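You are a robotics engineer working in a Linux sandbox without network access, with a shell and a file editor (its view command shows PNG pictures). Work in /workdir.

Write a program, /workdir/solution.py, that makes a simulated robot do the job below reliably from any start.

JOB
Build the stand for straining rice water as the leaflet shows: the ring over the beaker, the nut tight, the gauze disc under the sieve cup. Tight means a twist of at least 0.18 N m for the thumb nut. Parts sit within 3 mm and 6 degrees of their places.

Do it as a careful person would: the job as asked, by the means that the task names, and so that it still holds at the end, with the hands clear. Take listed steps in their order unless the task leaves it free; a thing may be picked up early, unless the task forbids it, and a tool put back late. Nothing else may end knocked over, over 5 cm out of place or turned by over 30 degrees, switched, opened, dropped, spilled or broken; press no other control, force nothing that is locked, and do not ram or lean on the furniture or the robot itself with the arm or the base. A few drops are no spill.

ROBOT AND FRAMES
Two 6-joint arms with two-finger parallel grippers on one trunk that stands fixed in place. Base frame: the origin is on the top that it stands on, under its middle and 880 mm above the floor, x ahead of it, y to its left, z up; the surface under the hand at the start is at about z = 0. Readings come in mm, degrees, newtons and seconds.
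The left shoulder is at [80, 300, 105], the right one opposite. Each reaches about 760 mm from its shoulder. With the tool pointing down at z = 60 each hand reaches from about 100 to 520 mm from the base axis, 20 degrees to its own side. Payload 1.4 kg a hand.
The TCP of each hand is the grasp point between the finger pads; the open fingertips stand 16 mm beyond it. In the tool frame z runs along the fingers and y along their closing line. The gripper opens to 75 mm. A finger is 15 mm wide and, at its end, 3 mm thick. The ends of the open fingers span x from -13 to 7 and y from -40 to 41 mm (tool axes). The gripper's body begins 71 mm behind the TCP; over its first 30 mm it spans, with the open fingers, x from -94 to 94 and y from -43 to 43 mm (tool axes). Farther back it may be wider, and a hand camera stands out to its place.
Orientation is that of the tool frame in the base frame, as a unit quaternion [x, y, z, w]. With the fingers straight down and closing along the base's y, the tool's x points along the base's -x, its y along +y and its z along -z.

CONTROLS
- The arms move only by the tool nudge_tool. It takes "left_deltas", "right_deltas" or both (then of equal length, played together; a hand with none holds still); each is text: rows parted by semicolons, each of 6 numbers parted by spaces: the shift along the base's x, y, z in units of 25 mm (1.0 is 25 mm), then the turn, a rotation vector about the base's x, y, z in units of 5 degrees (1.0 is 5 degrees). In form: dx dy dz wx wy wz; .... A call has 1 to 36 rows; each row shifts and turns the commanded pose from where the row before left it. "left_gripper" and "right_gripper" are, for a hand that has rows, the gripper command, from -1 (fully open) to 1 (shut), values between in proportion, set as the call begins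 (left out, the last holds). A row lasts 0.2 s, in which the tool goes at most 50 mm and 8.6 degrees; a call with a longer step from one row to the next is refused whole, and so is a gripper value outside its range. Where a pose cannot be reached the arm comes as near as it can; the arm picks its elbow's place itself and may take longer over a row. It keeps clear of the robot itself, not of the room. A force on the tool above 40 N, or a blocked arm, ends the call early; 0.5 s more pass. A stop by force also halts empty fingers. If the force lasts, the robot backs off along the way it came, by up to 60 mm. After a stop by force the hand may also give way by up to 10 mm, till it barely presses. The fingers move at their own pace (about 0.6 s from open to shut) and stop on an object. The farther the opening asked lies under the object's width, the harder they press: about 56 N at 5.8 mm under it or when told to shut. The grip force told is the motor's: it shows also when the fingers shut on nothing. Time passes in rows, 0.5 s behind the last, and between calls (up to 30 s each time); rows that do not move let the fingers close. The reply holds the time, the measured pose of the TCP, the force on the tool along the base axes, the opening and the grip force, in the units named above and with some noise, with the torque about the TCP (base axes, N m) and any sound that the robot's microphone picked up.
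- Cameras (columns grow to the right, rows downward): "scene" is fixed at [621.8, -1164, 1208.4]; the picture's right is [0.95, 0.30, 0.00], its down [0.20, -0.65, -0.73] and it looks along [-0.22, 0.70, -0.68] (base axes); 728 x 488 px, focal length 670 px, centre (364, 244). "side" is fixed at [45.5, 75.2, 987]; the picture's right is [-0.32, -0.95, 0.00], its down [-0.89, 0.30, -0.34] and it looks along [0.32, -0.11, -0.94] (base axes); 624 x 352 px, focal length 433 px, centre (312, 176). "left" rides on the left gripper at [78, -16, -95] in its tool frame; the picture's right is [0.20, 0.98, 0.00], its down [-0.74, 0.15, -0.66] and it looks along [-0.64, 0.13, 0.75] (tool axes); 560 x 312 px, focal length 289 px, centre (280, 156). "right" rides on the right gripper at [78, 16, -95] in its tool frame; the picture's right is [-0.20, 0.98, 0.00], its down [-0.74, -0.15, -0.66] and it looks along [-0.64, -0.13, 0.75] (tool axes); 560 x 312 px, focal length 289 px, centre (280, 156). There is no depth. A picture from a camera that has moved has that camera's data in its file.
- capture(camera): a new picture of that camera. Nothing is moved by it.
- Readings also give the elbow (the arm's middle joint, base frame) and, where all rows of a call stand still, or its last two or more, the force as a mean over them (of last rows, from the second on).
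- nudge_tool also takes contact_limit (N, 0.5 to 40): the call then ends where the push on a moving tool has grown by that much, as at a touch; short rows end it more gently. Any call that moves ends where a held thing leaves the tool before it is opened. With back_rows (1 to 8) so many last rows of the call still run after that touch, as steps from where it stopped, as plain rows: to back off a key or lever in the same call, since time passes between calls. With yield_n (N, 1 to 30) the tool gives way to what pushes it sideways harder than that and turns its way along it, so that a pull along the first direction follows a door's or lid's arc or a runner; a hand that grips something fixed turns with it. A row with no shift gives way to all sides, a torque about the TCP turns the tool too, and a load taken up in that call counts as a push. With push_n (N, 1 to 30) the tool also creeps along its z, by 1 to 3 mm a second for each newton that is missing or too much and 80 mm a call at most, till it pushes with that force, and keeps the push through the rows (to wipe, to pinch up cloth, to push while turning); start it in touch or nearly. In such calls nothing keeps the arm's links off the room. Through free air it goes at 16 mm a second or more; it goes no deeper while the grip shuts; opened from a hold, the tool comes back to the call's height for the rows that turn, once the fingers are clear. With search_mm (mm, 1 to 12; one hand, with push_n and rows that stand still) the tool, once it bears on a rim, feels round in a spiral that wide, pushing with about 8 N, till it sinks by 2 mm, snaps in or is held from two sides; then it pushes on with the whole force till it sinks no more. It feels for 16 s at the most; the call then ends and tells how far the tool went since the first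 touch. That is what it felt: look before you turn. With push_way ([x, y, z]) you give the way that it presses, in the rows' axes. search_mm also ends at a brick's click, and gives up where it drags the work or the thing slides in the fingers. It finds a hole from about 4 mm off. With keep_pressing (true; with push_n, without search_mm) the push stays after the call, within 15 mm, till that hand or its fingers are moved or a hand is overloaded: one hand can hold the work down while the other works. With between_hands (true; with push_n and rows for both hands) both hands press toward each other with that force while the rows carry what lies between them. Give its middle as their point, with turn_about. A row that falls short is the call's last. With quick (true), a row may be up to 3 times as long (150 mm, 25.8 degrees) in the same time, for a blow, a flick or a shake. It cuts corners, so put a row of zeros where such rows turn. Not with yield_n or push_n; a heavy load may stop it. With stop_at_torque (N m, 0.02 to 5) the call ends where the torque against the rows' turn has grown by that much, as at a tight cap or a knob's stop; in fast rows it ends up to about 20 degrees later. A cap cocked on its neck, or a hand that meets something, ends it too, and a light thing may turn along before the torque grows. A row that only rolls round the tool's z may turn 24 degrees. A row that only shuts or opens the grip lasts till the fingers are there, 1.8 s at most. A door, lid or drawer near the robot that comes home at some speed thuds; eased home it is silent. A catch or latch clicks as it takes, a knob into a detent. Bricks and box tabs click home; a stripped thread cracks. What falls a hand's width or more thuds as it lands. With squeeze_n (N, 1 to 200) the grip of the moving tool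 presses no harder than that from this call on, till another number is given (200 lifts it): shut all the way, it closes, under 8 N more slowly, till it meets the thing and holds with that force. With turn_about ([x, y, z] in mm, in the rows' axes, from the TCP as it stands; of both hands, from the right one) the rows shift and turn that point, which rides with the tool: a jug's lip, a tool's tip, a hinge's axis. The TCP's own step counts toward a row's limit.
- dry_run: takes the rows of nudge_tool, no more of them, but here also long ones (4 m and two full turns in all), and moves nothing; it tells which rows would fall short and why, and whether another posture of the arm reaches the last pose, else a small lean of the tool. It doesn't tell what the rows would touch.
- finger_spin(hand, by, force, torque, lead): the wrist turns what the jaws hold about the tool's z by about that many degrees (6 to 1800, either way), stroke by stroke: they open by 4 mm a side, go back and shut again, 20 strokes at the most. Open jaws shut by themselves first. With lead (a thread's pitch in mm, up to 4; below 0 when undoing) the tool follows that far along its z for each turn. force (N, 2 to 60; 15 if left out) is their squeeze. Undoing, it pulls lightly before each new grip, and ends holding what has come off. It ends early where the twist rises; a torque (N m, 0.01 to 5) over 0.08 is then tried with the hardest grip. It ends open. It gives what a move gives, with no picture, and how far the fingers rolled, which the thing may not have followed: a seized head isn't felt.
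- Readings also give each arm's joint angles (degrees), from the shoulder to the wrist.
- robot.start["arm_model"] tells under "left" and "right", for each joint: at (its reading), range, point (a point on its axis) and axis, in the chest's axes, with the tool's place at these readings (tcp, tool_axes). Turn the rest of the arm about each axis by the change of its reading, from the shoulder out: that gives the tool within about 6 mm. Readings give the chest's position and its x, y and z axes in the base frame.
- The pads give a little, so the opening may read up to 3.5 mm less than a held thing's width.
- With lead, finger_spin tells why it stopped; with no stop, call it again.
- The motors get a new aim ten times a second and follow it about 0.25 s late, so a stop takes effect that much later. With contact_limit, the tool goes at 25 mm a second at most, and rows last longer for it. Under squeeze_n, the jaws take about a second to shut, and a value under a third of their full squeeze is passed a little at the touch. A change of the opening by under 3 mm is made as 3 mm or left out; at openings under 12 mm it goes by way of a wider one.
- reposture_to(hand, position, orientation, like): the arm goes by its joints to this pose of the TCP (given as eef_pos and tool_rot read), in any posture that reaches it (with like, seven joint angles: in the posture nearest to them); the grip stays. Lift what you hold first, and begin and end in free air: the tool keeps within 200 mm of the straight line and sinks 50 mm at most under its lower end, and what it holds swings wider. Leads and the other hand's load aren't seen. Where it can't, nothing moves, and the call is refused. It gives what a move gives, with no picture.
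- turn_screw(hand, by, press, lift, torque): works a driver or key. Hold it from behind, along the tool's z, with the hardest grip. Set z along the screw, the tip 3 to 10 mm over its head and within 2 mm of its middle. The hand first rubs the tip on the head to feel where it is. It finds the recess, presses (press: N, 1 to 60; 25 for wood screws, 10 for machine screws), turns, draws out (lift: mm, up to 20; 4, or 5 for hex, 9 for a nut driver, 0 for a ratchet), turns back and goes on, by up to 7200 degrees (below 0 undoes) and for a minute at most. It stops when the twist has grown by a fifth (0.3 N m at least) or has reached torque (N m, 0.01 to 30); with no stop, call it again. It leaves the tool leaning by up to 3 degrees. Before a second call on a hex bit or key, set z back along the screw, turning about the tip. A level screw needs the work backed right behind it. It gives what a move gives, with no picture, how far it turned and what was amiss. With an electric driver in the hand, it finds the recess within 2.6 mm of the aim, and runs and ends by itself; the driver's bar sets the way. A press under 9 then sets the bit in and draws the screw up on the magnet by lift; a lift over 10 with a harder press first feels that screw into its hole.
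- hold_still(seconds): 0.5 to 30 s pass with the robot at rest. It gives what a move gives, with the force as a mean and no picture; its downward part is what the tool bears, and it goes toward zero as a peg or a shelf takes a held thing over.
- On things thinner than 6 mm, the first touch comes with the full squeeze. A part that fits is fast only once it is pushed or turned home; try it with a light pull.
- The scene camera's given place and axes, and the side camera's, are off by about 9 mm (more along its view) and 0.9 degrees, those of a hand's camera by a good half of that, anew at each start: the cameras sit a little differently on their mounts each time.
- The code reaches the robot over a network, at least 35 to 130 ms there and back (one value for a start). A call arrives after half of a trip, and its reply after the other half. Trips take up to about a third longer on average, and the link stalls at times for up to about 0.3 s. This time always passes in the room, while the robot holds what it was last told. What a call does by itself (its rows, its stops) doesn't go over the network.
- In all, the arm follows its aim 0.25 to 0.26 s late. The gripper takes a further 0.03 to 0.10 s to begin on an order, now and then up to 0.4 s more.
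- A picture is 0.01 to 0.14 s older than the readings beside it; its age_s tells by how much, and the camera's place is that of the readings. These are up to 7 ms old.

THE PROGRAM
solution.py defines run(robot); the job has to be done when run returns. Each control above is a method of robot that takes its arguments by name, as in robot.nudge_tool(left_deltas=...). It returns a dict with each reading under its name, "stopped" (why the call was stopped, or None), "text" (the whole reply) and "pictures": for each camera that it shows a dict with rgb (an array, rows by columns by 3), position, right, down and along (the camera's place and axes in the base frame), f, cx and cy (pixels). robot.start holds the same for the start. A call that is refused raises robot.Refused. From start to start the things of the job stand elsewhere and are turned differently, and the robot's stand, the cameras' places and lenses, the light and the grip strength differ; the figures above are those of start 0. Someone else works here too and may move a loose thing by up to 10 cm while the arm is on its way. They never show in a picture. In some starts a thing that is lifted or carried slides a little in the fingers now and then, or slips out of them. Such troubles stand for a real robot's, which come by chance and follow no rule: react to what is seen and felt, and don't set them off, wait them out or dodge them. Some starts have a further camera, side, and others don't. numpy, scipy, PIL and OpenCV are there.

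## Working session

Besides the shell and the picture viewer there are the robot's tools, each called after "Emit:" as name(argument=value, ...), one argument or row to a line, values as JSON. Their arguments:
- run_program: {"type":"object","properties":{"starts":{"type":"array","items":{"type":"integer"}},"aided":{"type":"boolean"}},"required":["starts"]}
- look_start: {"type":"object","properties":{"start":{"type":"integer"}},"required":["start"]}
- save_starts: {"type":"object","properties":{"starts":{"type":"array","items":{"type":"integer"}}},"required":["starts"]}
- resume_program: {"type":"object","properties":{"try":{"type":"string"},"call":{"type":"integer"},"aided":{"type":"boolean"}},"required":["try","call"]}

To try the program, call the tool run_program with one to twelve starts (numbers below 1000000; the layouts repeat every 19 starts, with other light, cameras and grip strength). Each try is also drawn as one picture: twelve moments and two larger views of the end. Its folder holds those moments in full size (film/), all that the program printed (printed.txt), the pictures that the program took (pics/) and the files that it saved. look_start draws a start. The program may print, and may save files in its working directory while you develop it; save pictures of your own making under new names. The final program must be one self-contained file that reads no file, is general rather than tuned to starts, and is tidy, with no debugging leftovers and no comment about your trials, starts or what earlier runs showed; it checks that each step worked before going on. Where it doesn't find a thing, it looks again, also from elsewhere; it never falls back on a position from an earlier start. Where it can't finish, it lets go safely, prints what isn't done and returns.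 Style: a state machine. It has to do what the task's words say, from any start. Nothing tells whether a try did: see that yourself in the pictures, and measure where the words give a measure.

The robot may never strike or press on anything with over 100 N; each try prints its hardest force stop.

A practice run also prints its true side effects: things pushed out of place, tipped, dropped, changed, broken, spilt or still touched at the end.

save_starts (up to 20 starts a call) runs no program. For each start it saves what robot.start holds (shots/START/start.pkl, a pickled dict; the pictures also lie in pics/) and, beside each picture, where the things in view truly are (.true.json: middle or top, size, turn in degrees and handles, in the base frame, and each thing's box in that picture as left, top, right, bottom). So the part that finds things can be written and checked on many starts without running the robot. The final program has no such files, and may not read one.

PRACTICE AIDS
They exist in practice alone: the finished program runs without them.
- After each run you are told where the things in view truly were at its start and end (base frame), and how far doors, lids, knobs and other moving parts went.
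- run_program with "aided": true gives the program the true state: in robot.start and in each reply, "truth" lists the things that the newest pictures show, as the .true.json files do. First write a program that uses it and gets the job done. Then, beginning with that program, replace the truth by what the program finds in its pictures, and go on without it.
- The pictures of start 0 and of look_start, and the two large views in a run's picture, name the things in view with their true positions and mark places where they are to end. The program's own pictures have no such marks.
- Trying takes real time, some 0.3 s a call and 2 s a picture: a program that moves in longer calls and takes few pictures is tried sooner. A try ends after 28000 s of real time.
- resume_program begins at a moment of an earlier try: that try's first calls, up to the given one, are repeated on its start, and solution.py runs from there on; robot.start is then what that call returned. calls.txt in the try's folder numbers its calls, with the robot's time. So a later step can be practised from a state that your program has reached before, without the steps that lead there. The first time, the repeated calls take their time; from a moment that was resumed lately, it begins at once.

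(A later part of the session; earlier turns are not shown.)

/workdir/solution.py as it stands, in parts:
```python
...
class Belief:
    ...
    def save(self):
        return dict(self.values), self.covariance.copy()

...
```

Emit:
run_program(
  starts=[100,101,102,103,104,105,106,107,108,109],
  aided=false,
)

```text
start 100: the program ran to its end; ended at 1297 s after 727 calls; force stops 0; side effects: none; picture: runs/038_start100/film.png
truly, at the start (base frame, mm): square post middle [503.0, 85.0, 91.0], turned -90.0 degrees; measuring beaker middle [239.0, 193.0, 55.0], turned 38.0 degrees; ring arm middle [285.0, 45.0, 30.0], turned -90.0 degrees; filter cone middle [490.0, 200.0, 60.0], turned -90.0 degrees; gauze disc middle [374.0, 239.0, 21.0], turned 93.0 degrees; sieve cup middle [415.0, -107.0, 29.0], turned 0.0 degrees; sieve lid middle [248.0, -104.0, 28.0], turned -90.0 degrees; thumb nut middle [525.0, -44.0, 20.0], turned -62.0 degrees; saucepan middle [353.0, -271.0, 42.0], turned -175.0 degrees; kitchen scale middle [290.0, 365.0, 9.0], turned -88.0 degrees; kitchen scale tare button middle [206.0, 307.0, 19.0], slid to -0.0 (shut 0.0, open 2.0); steel bowl middle [325.0, -515.0, 26.0], turned -90.0 degrees; stand foot middle [405.0, 45.0, 40.0], turned -90.0 degrees; strainer parts board middle [385.0, 45.0, 35.0], turned -90.0 degrees; funnel middle [615.0, -500.0, 41.0], turned -50.0 degrees; plastic jar middle [455.0, 538.0, 309.0], turned -90.0 degrees
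truly, at the end (base frame, mm): square post middle [406.0, 90.0, 105.0], turned -90.0 degrees; measuring beaker middle [406.0, 17.0, 69.0], turned 40.0 degrees; ring arm middle [405.0, 40.0, 162.0], turned -90.0 degrees; filter cone middle [405.0, 17.0, 152.0], turned -89.0 degrees; gauze disc middle [405.0, 17.0, 174.0], turned 108.0 degrees; sieve cup middle [405.0, -6.0, 203.0], turned -89.0 degrees; sieve lid middle [405.0, 16.0, 229.0], turned -75.0 degrees; thumb nut middle [406.0, 89.0, 181.0], turned -91.0 degrees; kitchen scale tare button middle [206.0, 307.0, 19.0], slid to -0.0 (shut 0.0, open 2.0); kitchen scale middle [290.0, 365.0, 9.0], turned -88.0 degrees; steel bowl middle [325.0, -515.0, 26.0], turned -90.0 degrees; saucepan middle [353.0, -271.0, 42.0], turned -175.0 degrees; plastic jar middle [455.0, 538.0, 309.0], turned -90.0 degrees; jar lid middle [455.0, 538.0, 372.0], turned -90.0 degrees; strainer middle [303.0, -672.0, 20.0], turned -170.0 degrees; steel tumbler middle [485.0, -585.0, 48.0], turned -90.0 degrees
truly, parts that move: kitchen scale tare button slides from 0 (shut) to 2 (open) mm: -0 at the start, -0 to -0 on the way, -0 at the end
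nut: tight, the motors tell 0.50 N m
The stand is built.

start 101: the program ran to its end; ended at 1330 s after 783 calls; force stops 0; side effects: none; picture: runs/038_start101/film.png
truly, at the start (base frame, mm): square post middle [503.0, 35.0, 91.0], turned -90.0 degrees; measuring beaker middle [260.0, 138.0, 55.0], turned 158.0 degrees; ring arm middle [285.0, -5.0, 30.0], turned -90.0 degrees; filter cone middle [490.0, 150.0, 60.0], turned -90.0 degrees; gauze disc middle [386.0, 133.0, 21.0], turned -54.0 degrees; sieve cup middle [415.0, -157.0, 29.0], turned 0.0 degrees; sieve lid middle [285.0, -157.0, 28.0], turned -90.0 degrees; thumb nut middle [524.0, -59.0, 20.0], turned -45.0 degrees; saucepan middle [353.0, -321.0, 42.0], turned -175.0 degrees; kitchen scale middle [290.0, 315.0, 9.0], turned -88.0 degrees; kitchen scale tare button middle [206.0, 257.0, 19.0], slid to -0.0 (shut 0.0, open 2.0); plastic jar middle [455.0, 488.0, 309.0], turned -90.0 degrees; steel bowl middle [325.0, -565.0, 26.0], turned -90.0 degrees; stand foot middle [405.0, -5.0, 40.0], turned -90.0 degrees; strainer parts board middle [385.0, -5.0, 35.0], turned -90.0 degrees; strainer leaflet middle [664.0, 85.0, 133.0], turned -92.0 degrees
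truly, at the end (base frame, mm): square post middle [406.0, 40.0, 105.0], turned -90.0 degrees; measuring beaker middle [405.0, -33.0, 69.0], turned 157.0 degrees; ring arm middle [405.0, -10.0, 162.0], turned -91.0 degrees; filter cone middle [405.0, -33.0, 152.0], turned -105.0 degrees; gauze disc middle [405.0, -35.0, 174.0], turned -49.0 degrees; sieve cup middle [405.0, -56.0, 203.0], turned -89.0 degrees; sieve lid middle [404.0, -33.0, 229.0], turned -91.0 degrees; thumb nut middle [406.0, 39.0, 181.0], turned -72.0 degrees; kitchen scale tare button middle [206.0, 257.0, 19.0], slid to -0.0 (shut 0.0, open 2.0); kitchen scale middle [290.0, 315.0, 9.0], turned -88.0 degrees; saucepan middle [353.0, -321.0, 42.0], turned -175.0 degrees; steel bowl middle [325.0, -565.0, 26.0], turned -90.0 degrees; plastic jar middle [455.0, 488.0, 309.0], turned -90.0 degrees; jar lid middle [455.0, 488.0, 372.0], turned -90.0 degrees; stand foot middle [405.0, -5.0, 40.0], turned -90.0 degrees; strainer parts board middle [385.0, -5.0, 35.0], turned -90.0 degrees
truly, parts that move: kitchen scale tare button slides from 0 (shut) to 2 (open) mm: -0 at the start, -0 to -0 on the way, -0 at the end
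nut: tight, the motors tell 0.46 N m
cup: does not sit right
cup: does not sit right
lid: slid in the fingers
The stand is built.

start 102: the program ran to its end; ended at 1171 s after 641 calls; force stops 0; side effects: none; picture: runs/038_start102/film.png
truly, at the start (base frame, mm): square post middle [453.0, -15.0, 91.0], turned -90.0 degrees; measuring beaker middle [195.0, 102.0, 55.0], turned 70.0 degrees; ring arm middle [235.0, -55.0, 30.0], turned -90.0 degrees; filter cone middle [440.0, 100.0, 60.0], turned -90.0 degrees; gauze disc middle [328.0, 135.0, 21.0], turned 88.0 degrees; sieve cup middle [365.0, -207.0, 29.0], turned 0.0 degrees; sieve lid middle [235.0, -207.0, 28.0], turned -90.0 degrees; thumb nut middle [460.0, -187.0, 20.0], turned 90.0 degrees; saucepan middle [303.0, -371.0, 42.0], turned -175.0 degrees; kitchen scale middle [240.0, 265.0, 9.0], turned -88.0 degrees; kitchen scale tare button middle [156.0, 207.0, 19.0], slid to -0.0 (shut 0.0, open 2.0); stand foot middle [355.0, -55.0, 40.0], turned -90.0 degrees; strainer parts board middle [335.0, -55.0, 35.0], turned -90.0 degrees; plastic jar middle [405.0, 438.0, 309.0], turned -90.0 degrees; strainer leaflet middle [631.0, 49.0, 133.0], turned -88.0 degrees; jar lid middle [405.0, 438.0, 372.0], turned -90.0 degrees
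truly, at the end (base frame, mm): square post middle [356.0, -10.0, 105.0], turned -90.0 degrees; measuring beaker middle [354.0, -83.0, 69.0], turned 70.0 degrees; ring arm middle [355.0, -60.0, 162.0], turned -90.0 degrees; filter cone middle [354.0, -84.0, 152.0], turned -91.0 degrees; gauze disc middle [354.0, -84.0, 174.0], turned 59.0 degrees; sieve cup middle [355.0, -106.0, 203.0], turned -89.0 degrees; sieve lid middle [356.0, -84.0, 229.0], turned -91.0 degrees; thumb nut middle [355.0, -11.0, 181.0], turned 109.0 degrees; kitchen scale middle [240.0, 265.0, 9.0], turned -88.0 degrees; kitchen scale tare button middle [156.0, 207.0, 19.0], slid to -0.0 (shut 0.0, open 2.0); saucepan middle [303.0, -371.0, 42.0], turned -175.0 degrees; plastic jar middle [405.0, 438.0, 309.0], turned -90.0 degrees; steel bowl middle [275.0, -615.0, 26.0], turned -90.0 degrees; jar lid middle [405.0, 438.0, 372.0], turned -90.0 degrees; stand foot middle [355.0, -55.0, 40.0], turned -90.0 degrees; strainer parts board middle [335.0, -55.0, 35.0], turned -90.0 degrees
truly, parts that move: kitchen scale tare button slides from 0 (shut) to 2 (open) mm: -0 at the start, -0 to -0 on the way, -0 at the end; top drawer unit drawer slides from 0 (shut) to 475 (open) mm: 0 at the start, 0 to 0 on the way, 0 at the end
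nut: tight, the motors tell 0.44 N m
The stand is built.

start 103: the program ran to its end; ended at 1226 s after 715 calls; force stops 0; side effects: none; picture: runs/038_start103/film.png
truly, at the start (base frame, mm): square post middle [503.0, 35.0, 91.0], turned -90.0 degrees; measuring beaker middle [279.0, 115.0, 55.0], turned -96.0 degrees; ring arm middle [285.0, -5.0, 30.0], turned -90.0 degrees; filter cone middle [490.0, 150.0, 60.0], turned -90.0 degrees; gauze disc middle [382.0, 150.0, 21.0], turned -90.0 degrees; sieve cup middle [415.0, -157.0, 29.0], turned 0.0 degrees; sieve lid middle [224.0, -153.0, 25.0], turned 39.0 degrees; thumb nut middle [532.0, -87.0, 20.0], turned 70.0 degrees; saucepan middle [353.0, -321.0, 42.0], turned -175.0 degrees; kitchen scale middle [290.0, 315.0, 9.0], turned -88.0 degrees; kitchen scale tare button middle [206.0, 257.0, 19.0], slid to -0.0 (shut 0.0, open 2.0); steel bowl middle [325.0, -565.0, 26.0], turned -90.0 degrees; stand foot middle [405.0, -5.0, 40.0], turned -90.0 degrees; strainer parts board middle [385.0, -5.0, 35.0], turned -90.0 degrees; funnel middle [615.0, -550.0, 41.0], turned -50.0 degrees; steel tumbler middle [485.0, -635.0, 48.0], turned -90.0 degrees
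truly, at the end (base frame, mm): square post middle [406.0, 40.0, 105.0], turned -90.0 degrees; measuring beaker middle [405.0, -33.0, 69.0], turned -97.0 degrees; ring arm middle [405.0, -10.0, 162.0], turned -91.0 degrees; filter cone middle [404.0, -34.0, 152.0], turned -103.0 degrees; gauze disc middle [404.0, -33.0, 174.0], turned -88.0 degrees; sieve cup middle [405.0, -57.0, 203.0], turned -87.0 degrees; sieve lid middle [405.0, -34.0, 229.0], turned 84.0 degrees; thumb nut middle [405.0, 39.0, 181.0], turned 37.0 degrees; kitchen scale tare button middle [206.0, 257.0, 19.0], slid to -0.0 (shut 0.0, open 2.0); kitchen scale middle [290.0, 315.0, 9.0], turned -88.0 degrees; saucepan middle [353.0, -321.0, 42.0], turned -175.0 degrees; steel bowl middle [325.0, -565.0, 26.0], turned -90.0 degrees; plastic jar middle [455.0, 488.0, 309.0], turned -90.0 degrees; stand foot middle [405.0, -5.0, 40.0], turned -90.0 degrees; strainer parts board middle [385.0, -5.0, 35.0], turned -90.0 degrees; strainer middle [303.0, -722.0, 20.0], turned -170.0 degrees
truly, parts that move: kitchen scale tare button slides from 0 (shut) to 2 (open) mm: -0 at the start, -0 to -0 on the way, -0 at the end
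nut: tight, the motors tell 0.47 N m
The stand is built.

start 104: the program ran to its end; ended at 1160 s after 630 calls; force stops 0; side effects: none; picture: runs/038_start104/film.png
truly, at the start (base frame, mm): square post middle [453.0, 35.0, 91.0], turned -90.0 degrees; measuring beaker middle [194.0, 144.0, 55.0], turned -18.0 degrees; ring arm middle [235.0, -5.0, 30.0], turned -90.0 degrees; filter cone middle [440.0, 150.0, 60.0], turned -90.0 degrees; gauze disc middle [332.0, 150.0, 21.0], turned -90.0 degrees; sieve cup middle [365.0, -157.0, 29.0], turned 0.0 degrees; sieve lid middle [179.0, -134.0, 26.0], turned -93.0 degrees; thumb nut middle [460.0, -78.0, 20.0], turned 14.0 degrees; saucepan middle [303.0, -321.0, 42.0], turned -175.0 degrees; kitchen scale middle [240.0, 315.0, 9.0], turned -88.0 degrees; kitchen scale tare button middle [156.0, 257.0, 19.0], slid to -0.0 (shut 0.0, open 2.0); plastic jar middle [405.0, 488.0, 309.0], turned -90.0 degrees; stand foot middle [355.0, -5.0, 40.0], turned -90.0 degrees; funnel middle [565.0, -550.0, 41.0], turned -50.0 degrees; strainer parts board middle [335.0, -5.0, 35.0], turned -90.0 degrees; steel bowl middle [275.0, -565.0, 26.0], turned -90.0 degrees
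truly, at the end (base frame, mm): square post middle [356.0, 40.0, 105.0], turned -90.0 degrees; measuring beaker middle [354.0, -33.0, 69.0], turned -18.0 degrees; ring arm middle [355.0, -10.0, 162.0], turned -91.0 degrees; filter cone middle [354.0, -34.0, 152.0], turned -103.0 degrees; gauze disc middle [355.0, -34.0, 174.0], turned -90.0 degrees; sieve cup middle [354.0, -57.0, 203.0], turned -89.0 degrees; sieve lid middle [354.0, -34.0, 229.0], turned -45.0 degrees; thumb nut middle [356.0, 39.0, 181.0], turned 9.0 degrees; kitchen scale middle [240.0, 315.0, 9.0], turned -88.0 degrees; kitchen scale tare button middle [156.0, 257.0, 19.0], slid to -0.0 (shut 0.0, open 2.0); saucepan middle [303.0, -321.0, 42.0], turned -175.0 degrees; steel bowl middle [275.0, -565.0, 26.0], turned -90.0 degrees; plastic jar middle [405.0, 488.0, 309.0], turned -90.0 degrees; jar lid middle [405.0, 488.0, 372.0], turned -90.0 degrees; stand foot middle [355.0, -5.0, 40.0], turned -90.0 degrees; strainer parts board middle [335.0, -5.0, 35.0], turned -90.0 degrees
truly, parts that move: kitchen scale tare button slides from 0 (shut) to 2 (open) mm: -0 at the start, -0 to -0 on the way, -0 at the end
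nut: tight, the motors tell 0.47 N m
The stand is built.

start 105: the program ran to its end; ended at 1444 s after 824 calls; force stops 0; side effects: none; picture: runs/038_start105/film.png
truly, at the start (base frame, mm): square post middle [453.0, 35.0, 91.0], turned -90.0 degrees; measuring beaker middle [211.0, 153.0, 55.0], turned -90.0 degrees; ring arm middle [235.0, -5.0, 30.0], turned -90.0 degrees; filter cone middle [440.0, 150.0, 60.0], turned -90.0 degrees; gauze disc middle [325.0, 177.0, 21.0], turned 138.0 degrees; sieve cup middle [412.0, -158.0, 29.0], turned -172.0 degrees; sieve lid middle [235.0, -157.0, 28.0], turned -90.0 degrees; thumb nut middle [446.0, -78.0, 20.0], turned -7.0 degrees; saucepan middle [303.0, -321.0, 42.0], turned -175.0 degrees; kitchen scale middle [240.0, 315.0, 9.0], turned -88.0 degrees; kitchen scale tare button middle [156.0, 257.0, 19.0], slid to -0.0 (shut 0.0, open 2.0); plastic jar middle [405.0, 488.0, 309.0], turned -90.0 degrees; stand foot middle [355.0, -5.0, 40.0], turned -90.0 degrees; funnel middle [565.0, -550.0, 41.0], turned -50.0 degrees; steel bowl middle [275.0, -565.0, 26.0], turned -90.0 degrees; strainer parts board middle [335.0, -5.0, 35.0], turned -90.0 degrees
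truly, at the end (base frame, mm): square post middle [356.0, 40.0, 105.0], turned -90.0 degrees; measuring beaker middle [355.0, -34.0, 69.0], turned -88.0 degrees; ring arm middle [355.0, -10.0, 162.0], turned -90.0 degrees; filter cone middle [355.0, -34.0, 152.0], turned -103.0 degrees; gauze disc middle [354.0, -33.0, 174.0], turned 125.0 degrees; sieve cup middle [354.0, -56.0, 203.0], turned -89.0 degrees; sieve lid middle [354.0, -33.0, 229.0], turned -89.0 degrees; thumb nut middle [355.0, 39.0, 181.0], turned -29.0 degrees; kitchen scale middle [240.0, 315.0, 9.0], turned -88.0 degrees; kitchen scale tare button middle [156.0, 257.0, 19.0], slid to -0.0 (shut 0.0, open 2.0); saucepan middle [303.0, -321.0, 42.0], turned -175.0 degrees; steel bowl middle [275.0, -565.0, 26.0], turned -90.0 degrees; plastic jar middle [405.0, 488.0, 309.0], turned -90.0 degrees; jar lid middle [405.0, 488.0, 372.0], turned -90.0 degrees; stand foot middle [356.0, -5.0, 40.0], turned -90.0 degrees; strainer parts board middle [335.0, -5.0, 35.0], turned -90.0 degrees
truly, parts that move: kitchen scale tare button slides from 0 (shut) to 2 (open) mm: -0 at the start, -0 to -0 on the way, -0 at the end; top drawer unit drawer slides from 0 (shut) to 475 (open) mm: 0 at the start, 0 to 0 on the way, 0 at the end
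nut: stopped in row 7 (left hand): the held thing left the tool; the commanded pose is now the measured one
nut: tight, the motors tell 0.50 N m
disc: missed
The stand is built.

start 106: the program ran to its end; ended at 1234 s after 668 calls; force stops 0; side effects: none; picture: runs/038_start106/film.png
truly, at the start (base frame, mm): square post middle [503.0, 135.0, 91.0], turned -90.0 degrees; measuring beaker middle [255.0, 236.0, 55.0], turned -63.0 degrees; ring arm middle [285.0, 95.0, 30.0], turned -90.0 degrees; filter cone middle [490.0, 250.0, 60.0], turned -90.0 degrees; gauze disc middle [354.0, 257.0, 21.0], turned 150.0 degrees; sieve cup middle [415.0, -57.0, 29.0], turned 0.0 degrees; sieve lid middle [283.0, -46.0, 28.0], turned 101.0 degrees; thumb nut middle [493.0, 86.0, 20.0], turned 21.0 degrees; saucepan middle [353.0, -221.0, 42.0], turned -175.0 degrees; kitchen scale middle [290.0, 415.0, 9.0], turned -88.0 degrees; steel bowl middle [325.0, -465.0, 26.0], turned -90.0 degrees; stand foot middle [405.0, 95.0, 40.0], turned -90.0 degrees; strainer parts board middle [385.0, 95.0, 35.0], turned -90.0 degrees; kitchen scale tare button middle [206.0, 357.0, 19.0], slid to -0.0 (shut 0.0, open 2.0); steel tumbler middle [485.0, -535.0, 48.0], turned -90.0 degrees; funnel middle [615.0, -450.0, 41.0], turned -50.0 degrees
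truly, at the end (base frame, mm): square post middle [405.0, 140.0, 105.0], turned -90.0 degrees; measuring beaker middle [404.0, 67.0, 69.0], turned -61.0 degrees; ring arm middle [405.0, 90.0, 162.0], turned -90.0 degrees; filter cone middle [405.0, 67.0, 152.0], turned -89.0 degrees; gauze disc middle [406.0, 67.0, 174.0], turned 166.0 degrees; sieve cup middle [406.0, 45.0, 203.0], turned -90.0 degrees; sieve lid middle [405.0, 66.0, 229.0], turned 100.0 degrees; thumb nut middle [405.0, 139.0, 181.0], turned 38.0 degrees; kitchen scale tare button middle [206.0, 357.0, 19.0], slid to -0.0 (shut 0.0, open 2.0); kitchen scale middle [290.0, 415.0, 9.0], turned -88.0 degrees; steel bowl middle [325.0, -465.0, 26.0], turned -90.0 degrees; saucepan middle [353.0, -221.0, 42.0], turned -175.0 degrees; top drawer unit drawer middle [152.0, -425.0, -125.0], slid to 0.0 (shut 0.0, open 475.0); strainer middle [303.0, -622.0, 20.0], turned -170.0 degrees; plastic jar middle [455.0, 588.0, 309.0], turned -90.0 degrees; jar lid middle [455.0, 588.0, 372.0], turned -90.0 degrees
truly, parts that move: kitchen scale tare button slides from 0 (shut) to 2 (open) mm: -0 at the start, -0 to -0 on the way, -0 at the end; top drawer unit drawer slides from 0 (shut) to 475 (open) mm: 0 at the start, 0 to 0 on the way, 0 at the end
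ring: the other parts have moved
nut: no free way for the left arm
nut: tight, the motors tell 0.45 N m
The stand is built.

start 107: the program ran to its end; ended at 1549 s after 826 calls; force stops 0; side effects: none; picture: runs/038_start107/film.png
truly, at the start (base frame, mm): square post middle [503.0, 85.0, 91.0], turned -90.0 degrees; measuring beaker middle [263.0, 182.0, 55.0], turned -99.0 degrees; ring arm middle [285.0, 45.0, 30.0], turned -90.0 degrees; filter cone middle [490.0, 200.0, 60.0], turned -90.0 degrees; gauze disc middle [393.0, 175.0, 21.0], turned -100.0 degrees; sieve cup middle [415.0, -107.0, 29.0], turned 0.0 degrees; sieve lid middle [268.0, -100.0, 28.0], turned -69.0 degrees; thumb nut middle [533.0, -75.0, 20.0], turned 124.0 degrees; saucepan middle [353.0, -271.0, 42.0], turned -175.0 degrees; kitchen scale middle [290.0, 365.0, 9.0], turned -88.0 degrees; kitchen scale tare button middle [206.0, 307.0, 19.0], slid to -0.0 (shut 0.0, open 2.0); steel bowl middle [325.0, -515.0, 26.0], turned -90.0 degrees; stand foot middle [405.0, 45.0, 40.0], turned -90.0 degrees; strainer parts board middle [385.0, 45.0, 35.0], turned -90.0 degrees; plastic jar middle [455.0, 538.0, 309.0], turned -90.0 degrees; steel tumbler middle [485.0, -585.0, 48.0], turned -90.0 degrees
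truly, at the end (base frame, mm): square post middle [406.0, 90.0, 105.0], turned -90.0 degrees; measuring beaker middle [405.0, 17.0, 69.0], turned -99.0 degrees; ring arm middle [405.0, 40.0, 162.0], turned -90.0 degrees; filter cone middle [405.0, 17.0, 152.0], turned -86.0 degrees; gauze disc middle [405.0, 17.0, 174.0], turned -101.0 degrees; sieve cup middle [406.0, -5.0, 203.0], turned -89.0 degrees; sieve lid middle [404.0, 17.0, 229.0], turned -65.0 degrees; thumb nut middle [406.0, 89.0, 181.0], turned -169.0 degrees; kitchen scale tare button middle [206.0, 307.0, 19.0], slid to -0.0 (shut 0.0, open 2.0); kitchen scale middle [290.0, 365.0, 9.0], turned -88.0 degrees; steel bowl middle [325.0, -515.0, 26.0], turned -90.0 degrees; saucepan middle [353.0, -271.0, 42.0], turned -175.0 degrees; plastic jar middle [455.0, 538.0, 309.0], turned -90.0 degrees; jar lid middle [455.0, 538.0, 372.0], turned -90.0 degrees; strainer middle [303.0, -672.0, 20.0], turned -170.0 degrees; steel tumbler middle [485.0, -585.0, 48.0], turned -90.0 degrees
truly, parts that move: kitchen scale tare button slides from 0 (shut) to 2 (open) mm: -0 at the start, -0 to -0 on the way, -0 at the end
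nut: stopped in row 6 (left hand): the held thing left the tool; the commanded pose is now the measured one
nut: stopped in row 9 (left hand): the held thing left the tool; the commanded pose is now the measured one
nut: the other parts have moved
nut: tight, the motors tell 0.44 N m
The stand is built.

start 108: the program ran to its end; ended at 1211 s after 675 calls; force stops 0; side effects: none; picture: runs/038_start108/film.png
truly, at the start (base frame, mm): square post middle [453.0, -15.0, 91.0], turned -90.0 degrees; measuring beaker middle [247.0, 85.0, 55.0], turned 77.0 degrees; ring arm middle [235.0, -55.0, 30.0], turned -90.0 degrees; filter cone middle [440.0, 100.0, 60.0], turned -90.0 degrees; gauze disc middle [332.0, 100.0, 21.0], turned -90.0 degrees; sieve cup middle [365.0, -207.0, 29.0], turned 0.0 degrees; sieve lid middle [177.0, -207.0, 26.0], turned -109.0 degrees; thumb nut middle [463.0, -126.0, 20.0], turned -126.0 degrees; saucepan middle [303.0, -371.0, 42.0], turned -175.0 degrees; kitchen scale middle [240.0, 265.0, 9.0], turned -88.0 degrees; kitchen scale tare button middle [156.0, 207.0, 19.0], slid to -0.0 (shut 0.0, open 2.0); stand foot middle [355.0, -55.0, 40.0], turned -90.0 degrees; strainer parts board middle [335.0, -55.0, 35.0], turned -90.0 degrees; plastic jar middle [405.0, 438.0, 309.0], turned -90.0 degrees; jar lid middle [405.0, 438.0, 372.0], turned -90.0 degrees; strainer leaflet middle [628.0, -29.0, 133.0], turned -89.0 degrees
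truly, at the end (base frame, mm): square post middle [355.0, -10.0, 105.0], turned -90.0 degrees; measuring beaker middle [354.0, -82.0, 69.0], turned 72.0 degrees; ring arm middle [355.0, -60.0, 162.0], turned -91.0 degrees; filter cone middle [354.0, -83.0, 152.0], turned -90.0 degrees; gauze disc middle [354.0, -83.0, 174.0], turned -77.0 degrees; sieve cup middle [354.0, -106.0, 203.0], turned -90.0 degrees; sieve lid middle [353.0, -84.0, 229.0], turned -46.0 degrees; thumb nut middle [355.0, -11.0, 181.0], turned -159.0 degrees; kitchen scale middle [240.0, 265.0, 9.0], turned -88.0 degrees; kitchen scale tare button middle [156.0, 207.0, 19.0], slid to -0.0 (shut 0.0, open 2.0); saucepan middle [303.0, -371.0, 42.0], turned -175.0 degrees; plastic jar middle [405.0, 438.0, 309.0], turned -90.0 degrees; steel bowl middle [275.0, -615.0, 26.0], turned -90.0 degrees; jar lid middle [405.0, 438.0, 372.0], turned -90.0 degrees; stand foot middle [355.0, -55.0, 40.0], turned -90.0 degrees; strainer parts board middle [335.0, -55.0, 35.0], turned -90.0 degrees
truly, parts that move: kitchen scale tare button slides from 0 (shut) to 2 (open) mm: -0 at the start, -0 to -0 on the way, -0 at the end; top drawer unit drawer slides from 0 (shut) to 475 (open) mm: 0 at the start, 0 to 0 on the way, 0 at the end
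nut: tight, the motors tell 0.53 N m
disc: stopped in row 13 (right hand): the held thing left the tool; the commanded pose is now the measured one
The stand is built.

start 109: the program ran to its end; ended at 1110 s after 626 calls; force stops 0; side effects: none; picture: runs/038_start109/film.png
truly, at the start (base frame, mm): square post middle [453.0, 85.0, 91.0], turned -90.0 degrees; measuring beaker middle [249.0, 200.0, 55.0], turned 18.0 degrees; ring arm middle [235.0, 45.0, 30.0], turned -90.0 degrees; filter cone middle [440.0, 200.0, 60.0], turned -90.0 degrees; gauze disc middle [332.0, 200.0, 21.0], turned -90.0 degrees; sieve cup middle [365.0, -107.0, 29.0], turned 0.0 degrees; sieve lid middle [238.0, -79.0, 28.0], turned 97.0 degrees; thumb nut middle [476.0, -26.0, 20.0], turned 5.0 degrees; saucepan middle [303.0, -271.0, 42.0], turned -175.0 degrees; kitchen scale middle [240.0, 365.0, 9.0], turned -88.0 degrees; stand foot middle [355.0, 45.0, 40.0], turned -90.0 degrees; kitchen scale tare button middle [156.0, 307.0, 19.0], slid to -0.0 (shut 0.0, open 2.0); steel bowl middle [275.0, -515.0, 26.0], turned -90.0 degrees; strainer parts board middle [335.0, 45.0, 35.0], turned -90.0 degrees; funnel middle [565.0, -500.0, 41.0], turned -50.0 degrees; strainer leaflet middle [617.0, 95.0, 133.0], turned -89.0 degrees
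truly, at the end (base frame, mm): square post middle [355.0, 91.0, 105.0], turned -90.0 degrees; measuring beaker middle [355.0, 18.0, 69.0], turned 16.0 degrees; ring arm middle [355.0, 40.0, 162.0], turned -90.0 degrees; filter cone middle [355.0, 17.0, 152.0], turned -103.0 degrees; gauze disc middle [354.0, 17.0, 174.0], turned -90.0 degrees; sieve cup middle [354.0, -6.0, 203.0], turned -92.0 degrees; sieve lid middle [355.0, 17.0, 229.0], turned 96.0 degrees; thumb nut middle [355.0, 90.0, 181.0], turned 6.0 degrees; kitchen scale middle [240.0, 365.0, 9.0], turned -88.0 degrees; kitchen scale tare button middle [156.0, 307.0, 19.0], slid to -0.0 (shut 0.0, open 2.0); steel bowl middle [275.0, -515.0, 26.0], turned -90.0 degrees; saucepan middle [303.0, -271.0, 42.0], turned -175.0 degrees; plastic jar middle [405.0, 538.0, 309.0], turned -90.0 degrees; jar lid middle [405.0, 538.0, 372.0], turned -90.0 degrees; strainer middle [253.0, -672.0, 20.0], turned -170.0 degrees; steel tumbler middle [435.0, -585.0, 48.0], turned -90.0 degrees
truly, parts that move: kitchen scale tare button slides from 0 (shut) to 2 (open) mm: -0 at the start, -0 to -0 on the way, -0 at the end
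nut: tight, the motors tell 0.50 N m
The stand is built.
```

```bash
cd /workdir && cp solution.py dev/solution_038.py && cp -r src dev/src_038 && ls runs/038_start100 runs/038_start100/film | head -40; head -c 600 runs/038_start105/calls.txt; echo; grep -il "crack" runs/038_*/*.txt; grep -ihoE "(thud|click|crack)[a-z]*" runs/038_*/*.txt | sort | uniq -c
cat > dev/endmont.py <<'E'
import sys,glob
from PIL import Image,ImageDraw
ds=sorted(glob.glob('/workdir/runs/%s_*'%sys.argv[1])); W,H=300,300
M=Image.new('RGB',(W*5,H*((len(ds)+4)//5)))
for i,d in enumerate(ds):
    f=sorted(glob.glob(d+'/film/*'))
    f=[x for x in f if 'end' not in x.split('/')[-1]] or f
    im=Image.open(f[-1]).convert('RGB'); w,h=im.size
    im=im.crop((int(w*.5-h*.32),int(h*.08),int(w*.5+h*.32),int(h*.72))).resize((W,H),Image.LANCZOS)
    ImageDraw.Draw(im).text((4,4),d[-8:],fill='yellow'); M.paste(im,(W*(i%5),H*(i//5)))
M.save('/workdir/v/end.png')
E
python3 dev/endmont.py 038
```

```text
runs/038_start100:
calls.txt
film
film.png
pics
printed.txt
solution.py

runs/038_start100/film:
00_0s.png
01_71s.png
02_105s.png
03_157s.png
04_228s.png
05_314s.png
06_398s.png
07_559s.png
08_771s.png
09_951s.png
10_1123s.png
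11_1297s.png
1 1.3 s reposture_to
2 2.5 s reposture_to
3 2.6 s capture
4 7.0 s capture
5 33.3 s nudge_tool
6 38.2 s nudge_tool
7 38.2 s capture
8 40.1 s reposture_to
9 45.4 s nudge_tool
10 46.4 s reposture_to
11 53.3 s nudge_tool
12 53.4 s capture
13 57.5 s reposture_to
14 64.3 s nudge_tool
15 65.2 s reposture_to
16 71.4 s nudge_tool
17 71.4 s capture
18 72.5 s reposture_to
19 74.3 s nudge_tool
20 74.4 s capture
21 76.7 s nudge_tool
22 77.7 s nudge_tool
23 79.2 s nudge_tool
24 79.3 s capture
25 80.2 s reposture_to
26 81.8 s nudge_tool
27 82.8 s nudge_tool
28 84.5 s nudge_tool
29 86.9 s nudge_tool
30 87.1 s
```

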